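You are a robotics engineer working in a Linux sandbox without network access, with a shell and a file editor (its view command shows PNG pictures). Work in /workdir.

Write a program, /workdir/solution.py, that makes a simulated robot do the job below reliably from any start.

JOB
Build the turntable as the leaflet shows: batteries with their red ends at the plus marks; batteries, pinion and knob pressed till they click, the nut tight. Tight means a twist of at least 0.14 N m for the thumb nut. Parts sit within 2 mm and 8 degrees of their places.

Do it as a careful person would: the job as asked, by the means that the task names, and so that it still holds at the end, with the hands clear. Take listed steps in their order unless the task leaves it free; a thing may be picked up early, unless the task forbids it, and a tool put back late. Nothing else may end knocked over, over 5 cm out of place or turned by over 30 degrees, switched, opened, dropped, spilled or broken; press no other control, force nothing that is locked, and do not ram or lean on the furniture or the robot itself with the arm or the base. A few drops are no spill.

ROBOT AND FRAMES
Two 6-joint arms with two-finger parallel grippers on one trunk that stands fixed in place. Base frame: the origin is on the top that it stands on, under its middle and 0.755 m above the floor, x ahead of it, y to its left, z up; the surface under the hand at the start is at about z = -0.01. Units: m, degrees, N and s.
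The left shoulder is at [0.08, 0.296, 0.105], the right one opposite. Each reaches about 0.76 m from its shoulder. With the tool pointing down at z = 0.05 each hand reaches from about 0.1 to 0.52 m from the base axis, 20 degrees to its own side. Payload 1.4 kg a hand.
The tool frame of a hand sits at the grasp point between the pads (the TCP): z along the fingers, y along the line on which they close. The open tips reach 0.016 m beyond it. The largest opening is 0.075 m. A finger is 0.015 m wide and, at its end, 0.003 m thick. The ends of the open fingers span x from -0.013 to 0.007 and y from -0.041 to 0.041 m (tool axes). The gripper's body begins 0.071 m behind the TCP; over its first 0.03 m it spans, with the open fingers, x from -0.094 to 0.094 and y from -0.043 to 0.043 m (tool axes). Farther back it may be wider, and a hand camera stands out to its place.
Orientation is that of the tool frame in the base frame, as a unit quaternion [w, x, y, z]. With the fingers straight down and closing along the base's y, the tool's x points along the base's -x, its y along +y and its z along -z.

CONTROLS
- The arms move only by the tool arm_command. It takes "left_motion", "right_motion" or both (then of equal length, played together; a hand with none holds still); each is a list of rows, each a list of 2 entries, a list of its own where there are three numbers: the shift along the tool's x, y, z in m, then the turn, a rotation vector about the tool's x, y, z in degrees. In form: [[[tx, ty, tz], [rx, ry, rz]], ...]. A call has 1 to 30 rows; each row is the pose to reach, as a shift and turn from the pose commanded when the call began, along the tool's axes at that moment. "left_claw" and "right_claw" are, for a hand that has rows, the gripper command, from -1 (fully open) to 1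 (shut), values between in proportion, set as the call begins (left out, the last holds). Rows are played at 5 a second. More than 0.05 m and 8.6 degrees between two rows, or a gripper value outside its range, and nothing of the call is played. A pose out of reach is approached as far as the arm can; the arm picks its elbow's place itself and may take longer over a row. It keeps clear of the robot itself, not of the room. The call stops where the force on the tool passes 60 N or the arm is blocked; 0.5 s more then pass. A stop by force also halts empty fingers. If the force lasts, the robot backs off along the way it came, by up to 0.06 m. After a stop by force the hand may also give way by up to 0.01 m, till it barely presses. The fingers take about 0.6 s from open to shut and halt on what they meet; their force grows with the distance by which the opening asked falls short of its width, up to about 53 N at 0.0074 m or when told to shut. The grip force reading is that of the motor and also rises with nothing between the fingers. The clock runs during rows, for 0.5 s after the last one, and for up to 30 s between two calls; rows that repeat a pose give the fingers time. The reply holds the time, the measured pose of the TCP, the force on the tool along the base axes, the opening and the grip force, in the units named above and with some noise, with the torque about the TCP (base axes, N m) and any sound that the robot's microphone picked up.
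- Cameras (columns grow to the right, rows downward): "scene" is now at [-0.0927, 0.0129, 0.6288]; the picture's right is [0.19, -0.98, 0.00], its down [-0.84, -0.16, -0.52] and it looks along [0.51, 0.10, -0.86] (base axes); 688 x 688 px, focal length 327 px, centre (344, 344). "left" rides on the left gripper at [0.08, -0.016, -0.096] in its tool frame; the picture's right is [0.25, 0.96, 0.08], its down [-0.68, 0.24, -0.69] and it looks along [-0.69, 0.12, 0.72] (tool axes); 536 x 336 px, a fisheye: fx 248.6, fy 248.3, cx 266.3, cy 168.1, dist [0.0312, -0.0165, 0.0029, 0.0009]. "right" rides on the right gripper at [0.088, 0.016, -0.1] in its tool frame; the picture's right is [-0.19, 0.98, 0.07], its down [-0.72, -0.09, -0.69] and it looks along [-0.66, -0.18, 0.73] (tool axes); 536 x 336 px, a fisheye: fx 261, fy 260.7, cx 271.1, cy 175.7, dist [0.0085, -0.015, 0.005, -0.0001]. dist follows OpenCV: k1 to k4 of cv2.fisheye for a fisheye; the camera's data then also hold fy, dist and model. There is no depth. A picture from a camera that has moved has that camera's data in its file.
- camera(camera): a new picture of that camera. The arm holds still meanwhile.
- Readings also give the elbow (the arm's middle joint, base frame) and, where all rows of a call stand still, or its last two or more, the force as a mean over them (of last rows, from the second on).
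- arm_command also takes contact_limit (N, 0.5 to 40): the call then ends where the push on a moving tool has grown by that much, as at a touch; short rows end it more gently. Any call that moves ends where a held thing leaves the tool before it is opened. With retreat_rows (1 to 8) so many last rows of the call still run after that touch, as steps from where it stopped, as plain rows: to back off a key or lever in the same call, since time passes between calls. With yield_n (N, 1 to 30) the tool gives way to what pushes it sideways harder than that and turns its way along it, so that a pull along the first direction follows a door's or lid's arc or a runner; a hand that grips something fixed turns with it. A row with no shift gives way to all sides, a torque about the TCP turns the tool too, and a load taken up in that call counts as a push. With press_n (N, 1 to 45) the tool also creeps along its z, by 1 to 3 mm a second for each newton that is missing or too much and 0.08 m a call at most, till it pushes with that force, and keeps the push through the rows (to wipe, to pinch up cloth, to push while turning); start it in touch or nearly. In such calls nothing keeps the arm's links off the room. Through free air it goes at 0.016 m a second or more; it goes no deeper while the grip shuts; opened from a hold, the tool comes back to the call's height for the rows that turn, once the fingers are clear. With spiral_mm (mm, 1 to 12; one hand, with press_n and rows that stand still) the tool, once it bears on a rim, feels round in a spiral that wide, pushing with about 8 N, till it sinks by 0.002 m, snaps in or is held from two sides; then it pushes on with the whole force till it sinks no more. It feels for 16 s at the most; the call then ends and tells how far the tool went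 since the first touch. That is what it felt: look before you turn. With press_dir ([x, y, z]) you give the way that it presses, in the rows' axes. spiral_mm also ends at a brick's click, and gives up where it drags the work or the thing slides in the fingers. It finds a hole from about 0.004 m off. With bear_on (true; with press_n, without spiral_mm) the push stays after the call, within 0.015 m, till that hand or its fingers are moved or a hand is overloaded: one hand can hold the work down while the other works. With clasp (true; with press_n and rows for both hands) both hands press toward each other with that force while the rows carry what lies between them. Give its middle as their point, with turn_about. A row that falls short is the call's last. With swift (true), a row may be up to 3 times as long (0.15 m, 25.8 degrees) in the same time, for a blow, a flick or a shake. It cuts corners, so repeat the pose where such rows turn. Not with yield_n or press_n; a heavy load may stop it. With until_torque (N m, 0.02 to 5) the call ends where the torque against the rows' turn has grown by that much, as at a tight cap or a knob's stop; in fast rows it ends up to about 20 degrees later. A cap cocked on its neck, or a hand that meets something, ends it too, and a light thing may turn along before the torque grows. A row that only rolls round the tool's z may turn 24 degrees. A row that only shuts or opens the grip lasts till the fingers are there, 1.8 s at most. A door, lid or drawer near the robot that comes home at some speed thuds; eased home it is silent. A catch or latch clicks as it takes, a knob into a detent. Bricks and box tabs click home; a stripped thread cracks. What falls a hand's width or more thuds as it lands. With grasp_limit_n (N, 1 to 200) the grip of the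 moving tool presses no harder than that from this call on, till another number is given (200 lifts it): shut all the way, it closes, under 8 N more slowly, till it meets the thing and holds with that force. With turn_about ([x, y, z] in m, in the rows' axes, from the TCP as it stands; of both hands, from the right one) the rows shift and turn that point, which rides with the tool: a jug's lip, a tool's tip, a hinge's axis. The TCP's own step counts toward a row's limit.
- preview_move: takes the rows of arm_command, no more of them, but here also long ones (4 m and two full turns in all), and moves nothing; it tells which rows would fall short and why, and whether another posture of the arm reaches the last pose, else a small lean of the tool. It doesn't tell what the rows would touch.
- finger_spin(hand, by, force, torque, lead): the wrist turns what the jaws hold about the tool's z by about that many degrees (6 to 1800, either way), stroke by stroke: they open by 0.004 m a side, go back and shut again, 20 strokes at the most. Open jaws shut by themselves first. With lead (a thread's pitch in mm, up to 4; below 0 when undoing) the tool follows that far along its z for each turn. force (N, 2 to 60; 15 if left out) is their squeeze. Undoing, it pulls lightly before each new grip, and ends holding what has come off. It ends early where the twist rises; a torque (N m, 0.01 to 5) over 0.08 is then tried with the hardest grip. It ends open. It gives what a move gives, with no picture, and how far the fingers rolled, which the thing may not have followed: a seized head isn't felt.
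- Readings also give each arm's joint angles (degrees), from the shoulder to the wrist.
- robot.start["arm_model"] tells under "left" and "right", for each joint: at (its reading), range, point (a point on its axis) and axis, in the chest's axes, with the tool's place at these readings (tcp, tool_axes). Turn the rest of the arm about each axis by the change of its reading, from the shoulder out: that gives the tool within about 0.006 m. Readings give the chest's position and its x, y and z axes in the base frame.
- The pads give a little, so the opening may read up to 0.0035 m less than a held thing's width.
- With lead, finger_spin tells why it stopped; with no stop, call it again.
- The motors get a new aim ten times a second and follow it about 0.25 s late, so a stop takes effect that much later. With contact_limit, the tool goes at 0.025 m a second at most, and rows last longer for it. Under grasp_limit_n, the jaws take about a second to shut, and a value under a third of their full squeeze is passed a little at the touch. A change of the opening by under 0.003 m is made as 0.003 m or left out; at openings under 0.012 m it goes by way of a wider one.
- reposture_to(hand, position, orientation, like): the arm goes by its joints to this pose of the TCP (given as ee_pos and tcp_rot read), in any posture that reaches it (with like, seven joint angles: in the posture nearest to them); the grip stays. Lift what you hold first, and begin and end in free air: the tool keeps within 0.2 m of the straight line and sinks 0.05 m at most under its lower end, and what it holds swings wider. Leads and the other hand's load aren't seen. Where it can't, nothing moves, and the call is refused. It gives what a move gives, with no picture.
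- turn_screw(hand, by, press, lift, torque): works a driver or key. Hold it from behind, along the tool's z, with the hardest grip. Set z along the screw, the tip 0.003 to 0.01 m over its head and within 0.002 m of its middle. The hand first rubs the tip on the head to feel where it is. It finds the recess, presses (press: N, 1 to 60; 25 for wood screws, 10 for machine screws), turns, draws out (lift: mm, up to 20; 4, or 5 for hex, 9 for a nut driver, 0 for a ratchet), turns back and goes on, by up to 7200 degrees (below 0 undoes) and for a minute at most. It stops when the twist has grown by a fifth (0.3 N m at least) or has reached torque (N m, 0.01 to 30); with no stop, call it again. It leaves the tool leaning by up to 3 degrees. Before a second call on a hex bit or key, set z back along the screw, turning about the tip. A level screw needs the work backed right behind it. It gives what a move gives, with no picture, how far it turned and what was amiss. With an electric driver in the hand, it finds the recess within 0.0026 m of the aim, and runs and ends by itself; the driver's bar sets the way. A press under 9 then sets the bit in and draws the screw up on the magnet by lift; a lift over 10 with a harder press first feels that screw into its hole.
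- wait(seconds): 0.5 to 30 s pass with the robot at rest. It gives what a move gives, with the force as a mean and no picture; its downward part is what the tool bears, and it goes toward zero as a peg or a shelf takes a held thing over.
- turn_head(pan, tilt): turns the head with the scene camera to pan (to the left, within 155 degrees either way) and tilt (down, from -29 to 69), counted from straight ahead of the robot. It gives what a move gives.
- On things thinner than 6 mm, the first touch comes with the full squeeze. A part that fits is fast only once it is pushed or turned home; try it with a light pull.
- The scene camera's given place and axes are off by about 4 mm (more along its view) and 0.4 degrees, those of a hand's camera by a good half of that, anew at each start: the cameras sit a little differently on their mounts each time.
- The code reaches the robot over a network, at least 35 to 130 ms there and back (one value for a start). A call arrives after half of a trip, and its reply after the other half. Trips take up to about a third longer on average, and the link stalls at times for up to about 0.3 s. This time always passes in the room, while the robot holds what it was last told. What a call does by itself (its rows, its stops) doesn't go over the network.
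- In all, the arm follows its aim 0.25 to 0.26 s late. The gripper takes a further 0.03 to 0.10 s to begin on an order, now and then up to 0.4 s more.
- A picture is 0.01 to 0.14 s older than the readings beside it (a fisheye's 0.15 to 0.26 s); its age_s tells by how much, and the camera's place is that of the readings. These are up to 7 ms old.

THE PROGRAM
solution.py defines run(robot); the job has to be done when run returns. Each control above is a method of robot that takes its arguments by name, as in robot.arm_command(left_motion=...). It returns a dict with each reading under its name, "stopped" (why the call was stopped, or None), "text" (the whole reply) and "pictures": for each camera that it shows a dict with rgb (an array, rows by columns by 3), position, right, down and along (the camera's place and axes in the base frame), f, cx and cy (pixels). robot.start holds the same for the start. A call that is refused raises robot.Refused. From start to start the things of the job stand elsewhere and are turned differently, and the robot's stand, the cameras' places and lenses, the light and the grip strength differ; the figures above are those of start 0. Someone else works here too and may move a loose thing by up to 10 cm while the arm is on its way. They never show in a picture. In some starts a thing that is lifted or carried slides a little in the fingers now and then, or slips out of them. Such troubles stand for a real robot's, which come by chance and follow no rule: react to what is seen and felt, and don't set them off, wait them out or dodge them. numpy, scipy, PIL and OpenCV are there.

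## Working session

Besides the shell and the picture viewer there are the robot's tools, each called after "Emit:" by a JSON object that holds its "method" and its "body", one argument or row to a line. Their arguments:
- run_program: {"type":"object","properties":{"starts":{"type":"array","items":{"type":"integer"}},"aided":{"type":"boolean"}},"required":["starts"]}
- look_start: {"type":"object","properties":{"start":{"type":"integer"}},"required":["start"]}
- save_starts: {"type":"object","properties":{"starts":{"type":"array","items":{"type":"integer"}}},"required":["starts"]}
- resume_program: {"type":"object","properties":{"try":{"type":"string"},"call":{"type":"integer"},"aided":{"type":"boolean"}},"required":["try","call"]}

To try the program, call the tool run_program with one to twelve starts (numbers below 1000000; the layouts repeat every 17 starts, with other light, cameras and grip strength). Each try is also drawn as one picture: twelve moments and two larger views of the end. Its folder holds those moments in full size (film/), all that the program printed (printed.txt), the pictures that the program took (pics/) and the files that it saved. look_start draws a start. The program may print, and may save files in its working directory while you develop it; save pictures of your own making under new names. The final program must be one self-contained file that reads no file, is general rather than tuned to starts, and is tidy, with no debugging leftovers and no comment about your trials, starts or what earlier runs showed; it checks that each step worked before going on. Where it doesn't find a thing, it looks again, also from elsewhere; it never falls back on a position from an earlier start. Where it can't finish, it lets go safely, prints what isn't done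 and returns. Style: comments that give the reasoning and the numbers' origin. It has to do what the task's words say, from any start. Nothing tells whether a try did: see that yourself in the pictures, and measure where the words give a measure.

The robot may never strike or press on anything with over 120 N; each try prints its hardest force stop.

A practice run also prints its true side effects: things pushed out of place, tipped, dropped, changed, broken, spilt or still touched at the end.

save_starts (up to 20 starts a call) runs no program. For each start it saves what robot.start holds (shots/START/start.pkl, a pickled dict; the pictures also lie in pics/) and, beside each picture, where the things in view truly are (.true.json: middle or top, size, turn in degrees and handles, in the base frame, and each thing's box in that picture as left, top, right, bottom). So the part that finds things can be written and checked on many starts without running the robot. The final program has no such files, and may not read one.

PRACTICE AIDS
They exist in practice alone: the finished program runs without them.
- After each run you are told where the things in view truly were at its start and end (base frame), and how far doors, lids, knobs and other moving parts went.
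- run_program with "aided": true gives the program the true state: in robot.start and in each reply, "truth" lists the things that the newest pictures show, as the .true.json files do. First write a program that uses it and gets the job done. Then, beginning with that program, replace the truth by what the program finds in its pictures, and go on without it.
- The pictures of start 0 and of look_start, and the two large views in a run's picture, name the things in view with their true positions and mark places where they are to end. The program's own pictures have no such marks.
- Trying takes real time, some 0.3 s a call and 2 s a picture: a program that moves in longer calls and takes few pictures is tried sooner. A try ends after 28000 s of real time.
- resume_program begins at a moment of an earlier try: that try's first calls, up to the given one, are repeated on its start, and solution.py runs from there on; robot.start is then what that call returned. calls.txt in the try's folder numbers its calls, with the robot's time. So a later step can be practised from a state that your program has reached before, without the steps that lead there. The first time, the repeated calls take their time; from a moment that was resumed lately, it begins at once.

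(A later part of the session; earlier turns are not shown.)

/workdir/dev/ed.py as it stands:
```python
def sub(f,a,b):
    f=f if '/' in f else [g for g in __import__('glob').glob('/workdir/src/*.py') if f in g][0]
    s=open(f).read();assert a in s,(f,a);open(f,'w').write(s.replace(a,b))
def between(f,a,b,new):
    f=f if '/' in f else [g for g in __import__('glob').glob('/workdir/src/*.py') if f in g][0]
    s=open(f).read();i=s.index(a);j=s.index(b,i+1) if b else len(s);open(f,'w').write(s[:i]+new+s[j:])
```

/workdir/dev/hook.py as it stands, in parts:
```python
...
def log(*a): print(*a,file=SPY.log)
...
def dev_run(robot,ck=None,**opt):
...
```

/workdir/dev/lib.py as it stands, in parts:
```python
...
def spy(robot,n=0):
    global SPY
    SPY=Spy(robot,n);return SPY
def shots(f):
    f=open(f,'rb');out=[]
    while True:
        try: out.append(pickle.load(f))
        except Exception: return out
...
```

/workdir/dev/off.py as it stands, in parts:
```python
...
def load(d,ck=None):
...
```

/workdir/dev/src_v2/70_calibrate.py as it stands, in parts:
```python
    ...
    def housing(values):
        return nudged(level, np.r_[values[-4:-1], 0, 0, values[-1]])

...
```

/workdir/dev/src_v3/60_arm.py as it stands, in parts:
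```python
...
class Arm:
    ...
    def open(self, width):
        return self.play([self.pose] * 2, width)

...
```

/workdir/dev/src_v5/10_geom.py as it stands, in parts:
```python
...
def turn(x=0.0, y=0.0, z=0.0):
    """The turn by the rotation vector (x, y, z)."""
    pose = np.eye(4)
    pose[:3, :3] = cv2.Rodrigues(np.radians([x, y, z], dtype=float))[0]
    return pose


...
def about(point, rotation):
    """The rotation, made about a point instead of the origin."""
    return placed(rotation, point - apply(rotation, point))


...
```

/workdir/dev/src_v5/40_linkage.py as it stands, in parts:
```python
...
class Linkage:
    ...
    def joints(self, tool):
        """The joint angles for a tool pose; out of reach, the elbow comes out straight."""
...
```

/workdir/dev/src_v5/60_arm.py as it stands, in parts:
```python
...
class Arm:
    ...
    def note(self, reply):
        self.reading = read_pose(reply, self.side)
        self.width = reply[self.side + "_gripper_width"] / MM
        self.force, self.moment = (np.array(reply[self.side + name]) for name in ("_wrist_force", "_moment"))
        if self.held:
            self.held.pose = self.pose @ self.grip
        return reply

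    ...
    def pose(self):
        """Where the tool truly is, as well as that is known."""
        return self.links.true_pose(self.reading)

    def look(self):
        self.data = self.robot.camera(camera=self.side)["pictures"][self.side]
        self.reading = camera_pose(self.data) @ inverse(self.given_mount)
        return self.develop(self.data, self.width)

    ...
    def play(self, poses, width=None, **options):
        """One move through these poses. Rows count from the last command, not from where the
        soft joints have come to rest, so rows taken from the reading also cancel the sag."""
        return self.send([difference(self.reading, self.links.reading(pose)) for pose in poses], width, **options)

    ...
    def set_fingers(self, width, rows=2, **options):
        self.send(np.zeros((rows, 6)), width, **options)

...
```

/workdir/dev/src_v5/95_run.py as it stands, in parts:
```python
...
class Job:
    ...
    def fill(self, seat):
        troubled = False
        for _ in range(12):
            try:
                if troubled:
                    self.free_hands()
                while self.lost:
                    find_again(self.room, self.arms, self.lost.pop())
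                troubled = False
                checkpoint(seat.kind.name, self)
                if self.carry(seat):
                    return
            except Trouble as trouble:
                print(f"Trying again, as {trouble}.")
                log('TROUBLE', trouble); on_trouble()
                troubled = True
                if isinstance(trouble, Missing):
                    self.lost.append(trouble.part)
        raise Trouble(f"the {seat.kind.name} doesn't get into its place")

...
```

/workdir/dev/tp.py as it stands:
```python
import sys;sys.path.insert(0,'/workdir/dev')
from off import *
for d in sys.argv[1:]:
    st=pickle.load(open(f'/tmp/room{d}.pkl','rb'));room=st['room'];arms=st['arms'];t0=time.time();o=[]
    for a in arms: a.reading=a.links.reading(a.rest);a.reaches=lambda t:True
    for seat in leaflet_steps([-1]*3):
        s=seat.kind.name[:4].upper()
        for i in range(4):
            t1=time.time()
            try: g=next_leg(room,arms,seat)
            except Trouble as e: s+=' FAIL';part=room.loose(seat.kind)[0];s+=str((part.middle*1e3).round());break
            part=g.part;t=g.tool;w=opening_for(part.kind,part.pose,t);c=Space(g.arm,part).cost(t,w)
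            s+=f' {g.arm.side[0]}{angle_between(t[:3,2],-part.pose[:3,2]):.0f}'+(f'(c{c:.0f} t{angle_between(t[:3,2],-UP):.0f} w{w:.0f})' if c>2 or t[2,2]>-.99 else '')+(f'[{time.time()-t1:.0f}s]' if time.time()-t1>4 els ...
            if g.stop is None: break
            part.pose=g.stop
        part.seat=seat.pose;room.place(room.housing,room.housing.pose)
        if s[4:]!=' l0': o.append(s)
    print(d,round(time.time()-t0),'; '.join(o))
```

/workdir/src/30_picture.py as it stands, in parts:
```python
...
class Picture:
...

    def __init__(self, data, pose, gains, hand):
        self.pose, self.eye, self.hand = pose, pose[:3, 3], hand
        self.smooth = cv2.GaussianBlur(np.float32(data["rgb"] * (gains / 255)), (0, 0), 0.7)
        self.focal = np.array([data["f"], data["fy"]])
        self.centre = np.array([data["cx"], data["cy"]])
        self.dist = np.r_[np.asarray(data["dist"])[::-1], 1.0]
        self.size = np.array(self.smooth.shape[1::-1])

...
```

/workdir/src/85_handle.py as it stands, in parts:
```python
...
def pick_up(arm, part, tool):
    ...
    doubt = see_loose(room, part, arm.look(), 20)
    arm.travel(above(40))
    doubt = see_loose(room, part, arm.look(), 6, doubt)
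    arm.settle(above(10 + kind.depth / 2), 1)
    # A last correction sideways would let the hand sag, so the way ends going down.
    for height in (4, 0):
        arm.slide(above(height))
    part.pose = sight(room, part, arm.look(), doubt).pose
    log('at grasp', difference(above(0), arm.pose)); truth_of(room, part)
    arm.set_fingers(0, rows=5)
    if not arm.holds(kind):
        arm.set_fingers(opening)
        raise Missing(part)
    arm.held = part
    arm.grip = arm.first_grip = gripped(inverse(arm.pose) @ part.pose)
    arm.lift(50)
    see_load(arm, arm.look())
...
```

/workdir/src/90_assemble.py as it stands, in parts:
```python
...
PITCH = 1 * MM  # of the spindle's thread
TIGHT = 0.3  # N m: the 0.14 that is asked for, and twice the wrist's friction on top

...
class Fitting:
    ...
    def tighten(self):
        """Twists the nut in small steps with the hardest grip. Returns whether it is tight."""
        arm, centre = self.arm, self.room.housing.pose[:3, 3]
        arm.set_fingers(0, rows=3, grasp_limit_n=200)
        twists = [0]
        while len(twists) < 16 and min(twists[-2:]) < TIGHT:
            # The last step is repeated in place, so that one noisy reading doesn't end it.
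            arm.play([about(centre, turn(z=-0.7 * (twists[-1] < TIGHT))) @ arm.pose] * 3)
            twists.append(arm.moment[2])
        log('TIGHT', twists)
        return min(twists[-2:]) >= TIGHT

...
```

Emit:
{"method": "resume_program", "body": {
  "try": "035_start1",
  "call": 742,
  "aided": true
}}

```text
start 1: the program ran to its end; ended at 1488 s after 276 calls; force stops 0; side effects: none; picture: runs/037_start1/film.png
truly, at the start (base frame, m): motor middle [0.222, -0.169, 0.017], turned -23.0 degrees; blue gear middle [0.302, 0.289, 0.008], turned 42.0 degrees; yellow gear middle [0.295, 0.52, 0.008], turned 59.0 degrees; red gear middle [0.312, 0.416, 0.01], turned 83.0 degrees; ball post middle [0.241, 0.299, 0.024], turned -21.0 degrees; ball post middle [0.234, 0.343, 0.024], turned 42.0 degrees; ball post middle [0.211, 0.423, 0.024], turned -79.0 degrees; ball post middle [0.16, 0.507, 0.015], turned 77.0 degrees; platter middle [0.431, -0.347, 0.012], turned 42.0 degrees; pinion middle [0.35, -0.031, -0.002], turned 134.0 degrees; battery middle [0.303, -0.424, 0.008], turned 150.0 degrees; battery middle [0.207, -0.356, 0.008], turned -78.0 degrees; battery middle [0.377, -0.17, 0.008], turned -55.0 degrees; thumb nut middle [0.284, -0.314, 0.009], turned 37.0 degrees; speed knob middle [0.247, -0.445, 0.009], turned -131.0 degrees; turntable housing middle [0.33, 0.136, 0.044], turned -90.0 degrees
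truly, at the end (base frame, m): ball post middle [0.396, 0.074, 0.03], turned -6.0 degrees; ball post middle [0.263, 0.075, 0.03], turned -160.0 degrees; platter middle [0.33, 0.136, 0.064], turned -121.0 degrees; thumb nut middle [0.33, 0.137, 0.084], turned -105.0 degrees; speed knob middle [0.245, 0.049, 0.051], turned -35.0 degrees; turntable leaflet middle [0.455, 0.455, 0.134], turned -90.0 degrees; turntable housing middle [0.33, 0.137, 0.044], turned -91.0 degrees; blue backdrop board middle [0.38, 0.093, 0.002], turned -90.0 degrees
built
```

```bash
cd /workdir && python dev/sm.py 037; grep -A1 "^PECK\|^hole\|^LOWER\|^SEAT\|^NUT\|^TIGHT\|^PRESS" runs/037_start1/log.txt | grep -v '^--\|#' | sed 's/  */ /g;s/\[ /[/g' | cut -c1-250; grep "^TRUTH thumb" runs/037_start1/log.txt | tail -16 | cut -c17-150
```

```text
== 037_start1
platter #742 m.93 m.92 rel0.2 P2 low0.3 SEAT0.4/0.83 load0.70 hous0.38
speed knob #780 m.99 m.98 rel1.5 down2.0 m.99 load1.00
speed knob #809 m.96 m.97 rel0.7 P1 low1.3 <snap F35.3> SEAT1.3/1.0 load0.96 hous0.55
thumb nut #851 m.82 m.78 rel0.0 down2.5 m.42 load0.92
thumb nut #886 m.74 m.51 rel0.5 P3 n n n n n n n n n n TIGHT [0, np.float64(-0.02), np.float64(0.02), np.float64(0.13), np.float64(0.16), np.float64(0.16), np.float64(0.15), n n TIGHT [0, np.float64(0.11), np.float64(0.18), np.float64(0.28), np.float64(0.37), np.float64(0.32)] SEAT-0.5/0.63 BUILT load0.47 hous0.77
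CHECKPOINT thumb nut 886 t 1206.3 cpu 15 00:00:00
hole -38.28804016113281 0.68380636 80.76098468467907
TRUTH platter [0.28, -0.09, 0.051] 170.0 3 belief-true [0.8 -0.7 3.7] foot in housing 
hole -0.1511295586824417 0.65608424 58.672988913938454
TRUTH platter [0.33, 0.135, 0.123] -122.0 0 belief-true [0.6 0.2 0.3] foot in housing [0.02 -2. 110. ]
PECK hover [-0.51 0.94 5.7 ]
PECK [0. 0.] [0.15 0.62 -5.63] 0.9 [0.4 0. -0.7]
TRUTH platter [0.331, 0.136, 0.092] -121.0 0 belief-true [-0.6 0.2 0. ] foot in housing [1.01 -0.99 79. ]
PECK hover [0.57 -0.43 4.85]
PECK [0. 0.] [-0.39 0.02 -7.38] 0.7 [-0.1 0.6 -0.8]
TRUTH platter [0.33, 0.137, 0.067] -121.0 0 belief-true [-0.5 -0.9 0.6] foot in housing [0. 0. 55.]
LOWER [-0.31 -0.03 0.29] 4.1 [1.3 0.4 3.6]
TRUTH platter [0.33, 0.136, 0.064] -121.0 0 belief-true [0. -0.2 0.3] foot in housing [0.01 -1. 52. ]
SEAT platter [-0.37 -0.3 0.38] [0.08 -0.27 0. ] 0.83 221
TRUTH platter [0.33, 0.136, 0.064] -121.0 0 belief-true [-0.2 -0.3 0.6] foot in housing [0.01 -1. 52. ]
PECK hover [2.15 1.13 4.26]
PECK [0. 0.] [0.47 -0.33 -4.96] -0.0 [0.7 0.5 -0.1]
TRUTH speed knob [0.245, 0.049, 0.058] -36.0 1 belief-true [0.7 -2.4 -0.2] foot in housing [-84.17 -88.79 49. ]
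LOWER [0.53 -0.54 1.34] 3.8 [1.1 -1.5 3.7]
TRUTH speed knob [0.245, 0.049, 0.053] -36.0 1 belief-true [0.8 -2.7 -0.9] foot in housing [-84.17 -88.79 43. ]
PRESS True
SEAT speed knob [0.06 -0.04 1.27] [0.09 -0.24 0. ] 1.0 32
TRUTH speed knob [0.245, 0.049, 0.051] -35.0 0 belief-true [0.3 -1.9 1.3] foot in housing [-84.07 -88.89 42. ]
PECK hover [0.73 2.04 4.28]
PECK [0. 0.] [0.73 -0.38 -2.52] 3.9 [1.8 -0.5 4.7]
TRUTH thumb nut [0.33, 0.134, 0.095] -105.0 0 belief-true [1.2 0.7 -3.2] foot in housing [0.03 -3. 86. ]
PECK [0. 0.] [0.22 -0.31 -0.57] 2.5 [1.7 -0.4 3.6]
TRUTH thumb nut [0.33, 0.135, 0.095] -105.0 0 belief-true [0.4 -0.4 -1.3] foot in housing [0.02 -2. 86. ]
PECK [0. 0.25] [0.11 1.06 -5.05] 3.8 [2.2 1. 3.9]
TRUTH thumb nut [0.33, 0.137, 0.09] -105.0 0 belief-true [0.2 -1.2 -0.6] foot in housing [0. 0. 81.]
NUT -150.0 90.0 False [-0.21 -0.18 0.08]
NUT -150.0 90.0 False [0.07 0.11 0.1 ]
NUT -150.0 90.0 False [-0.1 -0.13 0.07]
NUT -150.0 90.0 False [-0.09 -0.01 0.09]
NUT -150.0 90.0 False [-0.17 -0.13 0.07]
NUT -150.0 90.0 False [0.05 0.11 0.07]
NUT -150.0 90.0 False [-0.13 -0.13 0.06]
NUT -150.0 90.0 False [0.05 0.06 0.08]
NUT -150.0 90.0 False [0. 0.11 0.08]
NUT -150.0 90.0 True [0.01 0.09 -0.15]
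TIGHT [0, np.float64(-0.02), np.float64(0.02), np.float64(0.13), np.float64(0.16), np.float64(0.16), np.float64(0.15), np.float64(0.2), np.float64(0.23), np.float64(0.21), np.float64(0.19), np.float64(0.18), np.float64(0.21), np.float64(0.19), np.flo
NUT -150.0 90.0 True [-0.04 -0.06 -0.07]
TIGHT [0, np.float64(0.11), np.float64(0.18), np.float64(0.28), np.float64(0.37), np.float64(0.32)]
SEAT thumb nut [0.11 -0.03 -0.5 ] [-0.94 0.59 0. ] 0.63 59
TRUTH thumb nut [0.33, 0.137, 0.084] -105.0 0 belief-true [0.7 -1.6 -0.5] foot in housing [0. 0. 75.]
[0.14, 0.048, 0.0] 120.0 0 belief-true [ 0.2  1.4 -1.8] foot in housing 
[0.14, 0.048, 0.0] 120.0 0 belief-true [-0.6 -3.1 -0.3] foot in housing 
[0.33, 0.134, 0.095] -105.0 0 belief-true [ 1.2  0.7 -3.2] foot in housing [ 0.03 -3.   86.  ]
[0.33, 0.135, 0.095] -105.0 0 belief-true [ 0.4 -0.4 -1.3] foot in housing [ 0.02 -2.   86.  ]
[0.33, 0.137, 0.09] -105.0 0 belief-true [ 0.2 -1.2 -0.6] foot in housing [ 0.  0. 81.]
[0.33, 0.137, 0.089] 58.0 0 belief-true [ 0.7 -1.6 -0.2] foot in housing [ 0. -0. 80.]
[0.33, 0.137, 0.088] -168.0 0 belief-true [ 0.7 -1.6  0.8] foot in housing [ 0.  0. 80.]
[0.33, 0.137, 0.088] -32.0 0 belief-true [ 0.7 -1.6  0.8] foot in housing [ 0.  0. 79.]
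[0.33, 0.137, 0.087] 101.0 0 belief-true [ 0.7 -1.6  1.8] foot in housing [ 0.  0. 79.]
[0.33, 0.137, 0.086] -122.0 0 belief-true [ 0.7 -1.6  2.8] foot in housing [ 0. -0. 78.]
[0.33, 0.137, 0.086] 11.0 0 belief-true [ 0.7 -1.6  2.8] foot in housing [ 0. -0. 77.]
[0.33, 0.137, 0.085] 148.0 0 belief-true [ 0.7 -1.6  3.8] foot in housing [ 0.  0. 77.]
[0.33, 0.137, 0.085] -79.0 0 belief-true [ 0.7 -1.6  3.8] foot in housing [-0. -0. 76.]
[0.33, 0.137, 0.084] 58.0 0 belief-true [ 0.7 -1.6  4.8] foot in housing [ 0.  0. 75.]
[0.33, 0.137, 0.084] -102.0 0 belief-true [ 0.7 -1.6  4.8] foot in housing [ 0.  0. 75.]
[0.33, 0.137, 0.084] -105.0 0 belief-true [ 0.7 -1.6 -0.5] foot in housing [ 0.  0. 75.]
```

View /workdir/runs/037_start1/film.png

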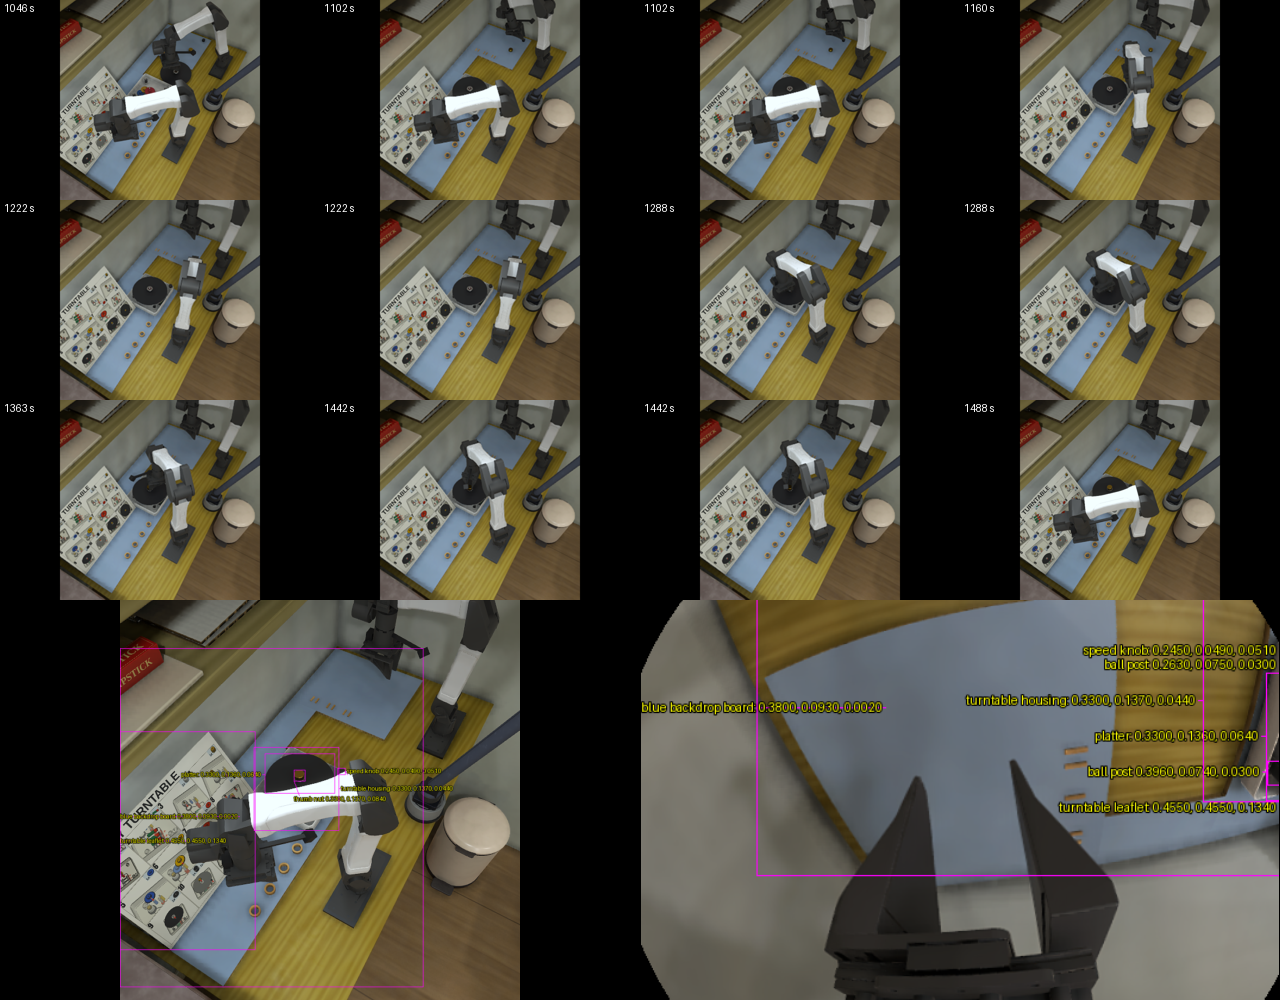

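```bash
cd /workdir && n=$(grep -n "^NUT.*True" runs/037_start1/log.txt | head -1 | cut -d: -f1); sed -n "$((n-3)),\$p" runs/037_start1/log.txt | grep -v "camera\|^way\|^TRUTH" | sed 's/  */ /g;s/\[ /[/g;s/np.float64//g' | cut -c1-210 | head -44; cat > dev/t17.py <<'E'
import sys;sys.path.insert(0,'/workdir/dev')
from off import *
sh=shots('runs/037_start1/shots.pk')
print([t for t in sh[-1]['truth'] if t['name'] in ('thumb nut','speed knob')])
E
python dev/t17.py
```

```text
 #983 t1431.9 l 2 [1.4 0.2 -0.9] -> [328.5 134.8 98.5] F [0.2, 0.4, -0.5] w 39.9 0.0 
 #984 t1434.1 l 4 [0. 0. 0.] {'grasp_limit_n': 15, 'claw': 1.0} -> [329.6 134.5 99.3] F [0.2, 0.9, 0.4] w 27.6 14.9 
 #985 t1441.8 l 29 [-1.8 0.2 3.5] {'until_torque': 0.12} -> [329.4 137.8 98. ] F [-1.2, 1.6, 0.5] w 26.9 10.6 stopped in row 24 (left hand): the torque grew by the amount asked; the commanded pose is now the me
NUT -150.0 90.0 True [0.01 0.09 -0.15]
 #986 t1442.9 l 3 [0. 0. 0.] {'grasp_limit_n': 200, 'claw': 1.0} -> [329.5 137.5 98. ] F [-1.9, 0.6, -0.2] w 26.5 53.9 
 #987 t1444.1 l 3 [-0. 0. 0.] -> [329.5 137.8 98. ] F [-2.0, 0.7, 0.9] w 26.5 54.6 
 #988 t1445.3 l 3 [-0. 0. 0.] -> [329.3 137.2 98.1] F [0.0, 1.2, -0.1] w 26.5 54.2 
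 #989 t1446.5 l 3 [-0. 0. 0.] -> [329.4 137.6 98.1] F [-1.6, -0.4, -0.7] w 26.5 54.0 
 #990 t1447.6 l 3 [-0. 0. 0.] -> [329.2 137.1 98.1] F [0.1, -0.2, -0.3] w 26.5 54.5 
 #991 t1448.8 l 3 [-0. 0. 0.] -> [329.3 137.1 98.1] F [0.7, 0.0, 0.9] w 26.5 54.5 
 #992 t1450.0 l 3 [-0. 0. 0.] -> [329.3 137.1 98.1] F [0.6, -0.3, -0.1] w 26.5 54.0 
 #993 t1451.2 l 3 [-0. 0. 0.] -> [329.4 137.1 98.1] F [-0.1, -1.7, 1.4] w 26.5 53.9 
 #994 t1452.3 l 3 [-0. 0. 0.] -> [329.4 137.1 98.1] F [0.1, -1.7, 0.2] w 26.5 54.4 
 #995 t1453.7 l 3 [-0. 0. 0.] -> [329.4 137.1 98.1] F [1.4, -1.1, 2.2] w 26.5 54.1 
 #996 t1454.8 l 3 [-0. 0. 0.] -> [329.3 137.1 98.1] F [0.9, -0.2, -0.2] w 26.5 54.5 
 #997 t1456.0 l 3 [-0. 0. 0.] -> [329.4 137.1 98.1] F [-0.5, -1.4, -0.1] w 26.5 53.7 
 #998 t1457.2 l 3 [-0. 0. 0.] -> [329.3 137.1 98.1] F [1.0, -1.5, 0.9] w 26.5 54.1 
 #999 t1458.4 l 3 [-0. 0. 0.] -> [329.3 137.1 98.1] F [0.8, -1.0, 0.8] w 26.5 54.3 
 #1000 t1459.6 l 3 [-0. 0. 0.] -> [329.3 137.1 98.1] F [1.1, -1.6, -0.2] w 26.5 54.3 
 #1001 t1460.8 l 3 [-0. 0. 0.] -> [329.4 137.1 98.1] F [0.0, -1.4, -0.1] w 26.5 53.6 
TIGHT [0, (-0.02), (0.02), (0.13), (0.16), (0.16), (0.15), (0.2), (0.23), (0.21), (0.19), (0.18), (0.21), (0.19), (0.19), (0.21)]
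 #1002 t1461.9 l 2 [0. 0. 0.] {'grasp_limit_n': 200, 'claw': -0.07} -> [330.3 136.8 98. ] F [0.9, -0.5, 0.4] w 40.5 0.0 
 #1003 t1468.7 l 30 [-2. -1.3 -1.8] -> [327.6 133.5 99. ] F [3.8, -0.7, 1.8] w 40.5 0.0 
 #1004 t1470.1 l 4 [-1.8 -1. -0.6] -> [330.9 136.2 100.7] F [3.1, -0.7, 0.6] w 40.5 0.0 
housing [0. 0.08 0.13 0.05 0.06 -0.17] 0.85 310
 #1006 t1471.4 l 2 [1.4 1.7 1. ] -> [329.6 135.4 100.1] F [-0.1, 1.0, -0.1] w 40.5 0.0 
 #1007 t1473.7 l 4 [0. 0. 0.] {'grasp_limit_n': 15, 'claw': 1.0} -> [329.4 134.6 99.7] F [1.0, -0.5, 1.3] w 27.0 16.2 
 #1008 t1474.7 l 29 [-2.2 1.1 2.3] {'until_torque': 0.12} -> [329.7 135.8 99.7] F [-1.1, 0.8, 0.7] w 27.2 13.1 stopped in row 2 (left hand): the torque grew by the amount asked; the commanded pose is now the me
NUT -150.0 90.0 True [-0.04 -0.06 -0.07]
 #1009 t1475.9 l 3 [0. 0. 0.] {'grasp_limit_n': 200, 'claw': 1.0} -> [329.6 135.9 99.7] F [-1.0, 0.7, 1.0] w 26.5 52.6 
 #1010 t1477.1 l 3 [0. -0. -0.] -> [329.9 136.3 100. ] F [2.0, -0.9, 1.1] w 26.5 53.7 
 #1011 t1478.2 l 3 [0. -0. -0.] -> [330.1 136.4 100. ] F [0.2, -0.4, 0.8] w 26.5 52.7 
 #1012 t1479.4 l 3 [0. -0. -0.] -> [329.7 135.9 100. ] F [0.4, 0.3, 1.7] w 26.5 53.2 
 #1013 t1480.6 l 3 [0. -0. -0.] -> [330.1 136.4 100. ] F [-0.8, -0.3, 0.2] w 26.5 52.5 
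 #1014 t1481.8 l 3 [0. -0. -0.] -> [330. 136.4 100. ] F [-0.9, -0.8, -0.2] w 26.5 53.2 
TIGHT [0, (0.11), (0.18), (0.28), (0.37), (0.32)]
 #1015 t1483.2 l 3 [0. 0. 0.] {'claw': 0.12} -> [328.9 136.3 99.7] F [-0.8, 0.9, -1.0] w 33.5 0.1 
 #1016 t1484.5 l 4 [1.2 1.2 -45. ] -> [329.1 136. 142.1] F [0.1, 0.6, -1.5] w 33.5 0.0 
housing [0.51 0.44 -0.13 -0.05 0.06 -0.15] 0.81 317
SEAT thumb nut [0.11 -0.03 -0.5 ] [-0.94 0.59 0. ] 0.63 59
BUILT
 #1018 t1487.8 l 11 [-280.3 134. -10.7] -> [220.2 426.7 149.7] F [0.3, 0.9, -0.3] w 33.5 0.0 
[{'name': 'thumb nut', 'centre': [0.33, 0.137, 0.084], 'size': [0.028, 0.028, 0.015], 'yaw': -105.0, 'tilt': 0, 'foot_top_z': [0.076, 0.091]}, {'name': 'speed knob', 'centre': [0.245, 0.049, 0.051], 'size': [0.02, 0.02, 0.016], 'yaw': -35.0, 'tilt': 0, 'foot_top_z': [0.043, 0.059]}]
```

```bash
cd /workdir && head -3 runs/037_start1/calls.txt | cut -c1-200; grep -n "until_torque" runs/037_start1/calls.txt | tail -3 | cut -c1-60; cat > solution.py <<'E'
import sys;sys.path.insert(0,'/workdir/dev');import lib
from lib import *
def run(robot):
    r=spy(robot,985);job=pickle.load(open('/workdir/runs/037_start1/ck886.pkl','rb'))
    for a in job.arms: a.robot=r;a.note(r.start)
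    arm=job.arms[0];c=job.room.housing.pose[:3,3]
    arm.set_fingers(0,rows=3,grasp_limit_n=200);o=[]
    for i in range(60):
        d=arm.play([about(c,turn(z=-.7))@arm.pose]*3)
        o.append(f"{arm.links.joints(arm.reading)[5]:.1f}:{arm.moment[2]:.2f}")
        if 'heard' in d['text']: o.append(d['text'].split('heard')[1][:30])
        if i%4==3 or arm.moment[2]>.9:
            arm.look();o.append(str([(t['yaw']) for t in r.truth if t['name'] in('thumb nut','platter','turntable housing')]))
        if arm.moment[2]>.9: break
    log('NOTE',*o)
E
```

```text
1 1.0 s arm_command
2 1.1 s camera
3 2.9 s arm_command
```

```bash
cd /workdir && wc -l runs/037_start1/calls.txt; sed -n '984,986p' runs/037_start1/calls.txt
```

```text
1018 runs/037_start1/calls.txt
984 1434.1 s arm_command
985 1441.8 s arm_command
986 1442.9 s arm_command
```

Emit:
{"method": "resume_program", "body": {
  "try": "037_start1",
  "call": 985,
  "aided": true
}}

```text
start 1: the program ran to its end; ended at 1515 s after 76 calls; force stops 0; side effects: spin nut is still touched; picture: runs/038_start1/film.png
truly, at the start (base frame, m): motor middle [0.222, -0.169, 0.017], turned -23.0 degrees; blue gear middle [0.302, 0.289, 0.008], turned 42.0 degrees; yellow gear middle [0.295, 0.52, 0.008], turned 59.0 degrees; red gear middle [0.312, 0.416, 0.01], turned 83.0 degrees; ball post middle [0.241, 0.299, 0.024], turned -21.0 degrees; ball post middle [0.234, 0.343, 0.024], turned 42.0 degrees; ball post middle [0.211, 0.423, 0.024], turned -79.0 degrees; ball post middle [0.16, 0.507, 0.015], turned 77.0 degrees; platter middle [0.431, -0.347, 0.012], turned 42.0 degrees; pinion middle [0.35, -0.031, -0.002], turned 134.0 degrees; battery middle [0.303, -0.424, 0.008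], turned 150.0 degrees; battery middle [0.207, -0.356, 0.008], turned -78.0 degrees; battery middle [0.377, -0.17, 0.008], turned -55.0 degrees; thumb nut middle [0.284, -0.314, 0.009], turned 37.0 degrees; speed knob middle [0.247, -0.445, 0.009], turned -131.0 degrees; turntable housing middle [0.33, 0.136, 0.044], turned -90.0 degrees
truly, at the end (base frame, m): ball post middle [0.396, 0.074, 0.03], turned -6.0 degrees; ball post middle [0.263, 0.075, 0.03], turned -161.0 degrees; ball post middle [0.265, 0.199, 0.03], turned -10.0 degrees; platter middle [0.33, 0.136, 0.064], turned -121.0 degrees; battery middle [0.252, 0.138, 0.018], turned -90.0 degrees; thumb nut middle [0.33, 0.137, 0.084], turned -105.0 degrees; speed knob middle [0.245, 0.049, 0.051], turned -35.0 degrees; turntable housing middle [0.33, 0.137, 0.044], turned -91.0 degrees; blue backdrop board middle [0.38, 0.093, 0.002], turned -90.0 degrees; turntable leaflet middle [0.455, 0.455, 0.134], turned -90.0 degrees
```

```bash
cd /workdir && grep NOTE runs/038_start1/log.txt
```

```text
NOTE -43.7:0.01 -43.7:0.01 -43.8:0.12 -44.0:0.17 [-121.0, -96.0, -91.0] -44.3:0.16 -45.0:0.18 -45.4:0.18 -45.9:0.22 [-121.0, -97.0, -91.0] -46.8:0.18 -47.6:0.25 -48.4:0.19 -48.6:0.22 [-121.0, -100.0, -91.0] -49.1:0.24 -49.9:0.15 -50.5:0.21 -51.5:0.25 [-121.0, -103.0, -91.0] -52.3:0.22 -52.8:0.21 -53.4:0.17 -53.9:0.27 [-121.0, -105.0, -91.0] -54.0:0.36 -54.2:0.36 -54.9:0.45 -55.1:0.55 [-121.0, -105.0, -91.0] -55.4:0.50 -55.9:0.55 -56.5:0.56 -56.8:0.63 [-121.0, -105.0, -91.0] -57.5:0.62 -57.7:0.64 -58.2:0.72 -59.3:0.64 [-121.0, -105.0, -91.0] -60.7:0.54 -61.1:0.55 -61.9:0.56 -62.5:0.52 [-121.0, -105.0, -91.0] -63.5:0.48 -64.3:0.48 -65.0:0.45 -65.8:0.45 [-121.0, -105.0, -91.0] -66.9:0.36 -67.2:0.34 -68.2:0.36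 -69.0:0.35 [-121.0, -105.0, -91.0] -69.6:0.36 -70.8:0.31 -71.6:0.28 -72.3:0.22 [-121.0, -105.0, -91.0] -73.4:0.19 -74.0:0.22 -74.4:0.21 -75.6:0.16 [-121.0, -105.0, -91.0] -76.5:0.15 -77.0:0.08 -78.1:0.06 -78.8:0.08 [-121.0, -105.0, -91.0] -79.5:0.14 -79.8:0.14 -80.3:0.22 -80.8:0.20 [-121.0, -105.0, -91.0]
```

```bash
cd /workdir && cat > /tmp/e.py <<'E'
import sys;sys.path.insert(0,'/workdir/dev')
from ed import *
sub('90_',"TIGHT = 0.3  # N m: the 0.14 that is asked for, and twice the wrist's friction on top","TIGHT = 0.35  # N m: the 0.14 that is asked for, and on top twice the wrist's friction of 0.1")
sub('90_',"log('TIGHT', twists)","log('TIGHT', np.array(twists))")
E
python /tmp/e.py; cat > dev/build.py <<'E'
# concatenates src into one tidy file without the dev calls, and lints it
import ast,glob,re,sys,builtins
DEV={'log','show','truth_of','checkpoint','on_trouble'}
src='\n\n\n'.join(open(f).read().strip('\n') for f in sorted(glob.glob('/workdir/src/*.py')))+'\n'
lines=src.split('\n')
hits=[n for n in ast.walk(ast.parse(src)) if isinstance(n,ast.Expr) and isinstance(n.value,ast.Call) and getattr(n.value.func,'id','') in DEV]
for n in sorted(hits,key=lambda n:(n.lineno,n.col_offset),reverse=True):
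    assert n.lineno==n.end_lineno
    l=lines[n.lineno-1].encode();a,b=l[:n.col_offset].decode(),l[n.end_col_offset:].decode()
    assert not b.strip(),l
    lines[n.lineno-1]=re.sub(r';\s*$','',a) if a.strip() else '\0'
out='\n'.join(l for l in lines if l!='\0')
tree=ast.parse(out)
names=[n for n in ast.walk(tree) if isinstance(n,ast.Name)]
loaded={n.id for n in names if isinstance(n.ctx,ast.Load)}|{n.attr for n in ast.walk(tree) if isinstance(n,ast.Attribute) and isinstance(n.ctx,ast.Load)}
defs={n.name for n in ast.walk(tree) if isinstance(n,(ast.FunctionDef,ast.ClassDef))}
stored={n.id for n in names if isinstance(n.ctx,ast.Store)}|defs|{a.arg for a in ast.walk(tree) if isinstance(a,ast.arg)}|{(a.asname or a.name) for a in ast.walk(tree) if isinstance(a,ast.alias)}|{h.name for h in ast.walk(tree) if isinstance(h,ast.ExceptHandler)}
attrs={n.attr for n in ast.walk(tree) if isinstance(n,ast.Attribute) and isinstance(n.ctx,ast.Store)}
print('undefined',{n.id for n in names}-stored-set(dir(builtins)),'unused',(stored|attrs)-loaded-{'_','run','__init__',None})
for f in ast.walk(tree):
    if isinstance(f,ast.FunctionDef):
        ns=[n for n in ast.walk(f) if isinstance(n,ast.Name)]
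        u=({n.id for n in ns if isinstance(n.ctx,ast.Store)}|{a.arg for a in f.args.args})-{n.id for n in ns if isinstance(n.ctx,ast.Load)}-{'_','self'}
        if u: print('unused in',f.name,u)
for i,l in enumerate(out.split('\n')):
    if len(l)>120: print('long',i+1,len(l),l.strip()[:50])
open(sys.argv[1] if len(sys.argv)>1 else '/workdir/solution.py','w').write(out);print(out.count('\n'),'lines')
E
cat > dev/stub <<'E'
#!/bin/bash
# stub "args for dev_run"
printf "import sys;sys.path.insert(0,'/workdir/dev');import lib\ndef run(robot): lib.dev_run(robot,$1)\n" > /workdir/solution.py
E
chmod +x dev/stub; python dev/build.py /tmp/sol.py; python dev/tp.py 12 15 18 20 23 26 34 47
```

```text
undefined set() unused {'wrapped'}
unused in outline {'eye'}
long 1489 121 for yaw, pitch, roll, angle in itertools.product(r
long 1619 121 """Turns about a part's axis that make no odds to 
2145 lines
12 55 BATT l90; BATT l90; BATT r75(c1 t23 w28) l90; BALL l0[9s]; BALL l0[8s]; BALL l0[9s]; BALL l90[9s] l47(c7 t43 w30)[8s] l0; PLAT r0 l0; SPEE r0 l0; THUM r12(c32 t12 w42) l0
15 9 BATT l90; BATT l90; BATT r105(c1 t33 w28) l90; PLAT r0 l0; THUM r12(c0 t12 w42) l0
18 18 BATT r90[5s] l90; BATT r90 l90; BATT r75(c0 t16 w28) l90; MOTO r0 l0; PLAT r0 l0; SPEE r24(c3 t24 w34) l0; THUM r0 l0
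20 24 BATT l90; BATT l90 l90; BATT l90(c0 t12 w28); MOTO r0 l0; PINI r0 l0; PLAT r0 l0; SPEE r12(c1 t12 w34) l0; THUM r12(c0 t12 w42) l0
23 26 BATT r90[5s] l90; BATT l135(c2 t45 w28) r90 l90; BATT r111(c0 t17 w36)[7s] l90; PLAT r0 l0; SPEE l24(c1 t24 w34) l0; THUM r0 l0
26 12 BATT l90; BATT l90(c0 t16 w28); BATT l120(c8 t30 w28) l90; PINI l12(c1 t12 w27); PLAT r0 l0; SPEE r0 l0; THUM r12(c0 t12 w42) l0
34 21 BATT l90 l90; BATT l105(c0 t23 w28) l90; BATT r90(c0 t24 w28) l90; BALL l47(c7 t43 w30)[7s] l0; PLAT r0 l0; SPEE r0 l0; THUM r0 l0
47 54 BATT l90(c0 t18 w28); BATT l90(c0 t22 w28); BATT r101(c1 t18 w49) l90; BALL l0[7s]; BALL l90[6s] r47(c7 t43 w30)[7s] l0; PLAT r0 l0; SPEE r60(c35 t30 w34)[12s] l47(c5 t43 w34)[10s]; THUM r36(c0 t36 w42) l0
```

```bash
cd /workdir && dev/stub "troubles=6"; du -sh runs; df -h /workdir | tail -1
```

```text
2.9G	runs
/dev/vda        252G  4.4G   77G   6% /
```

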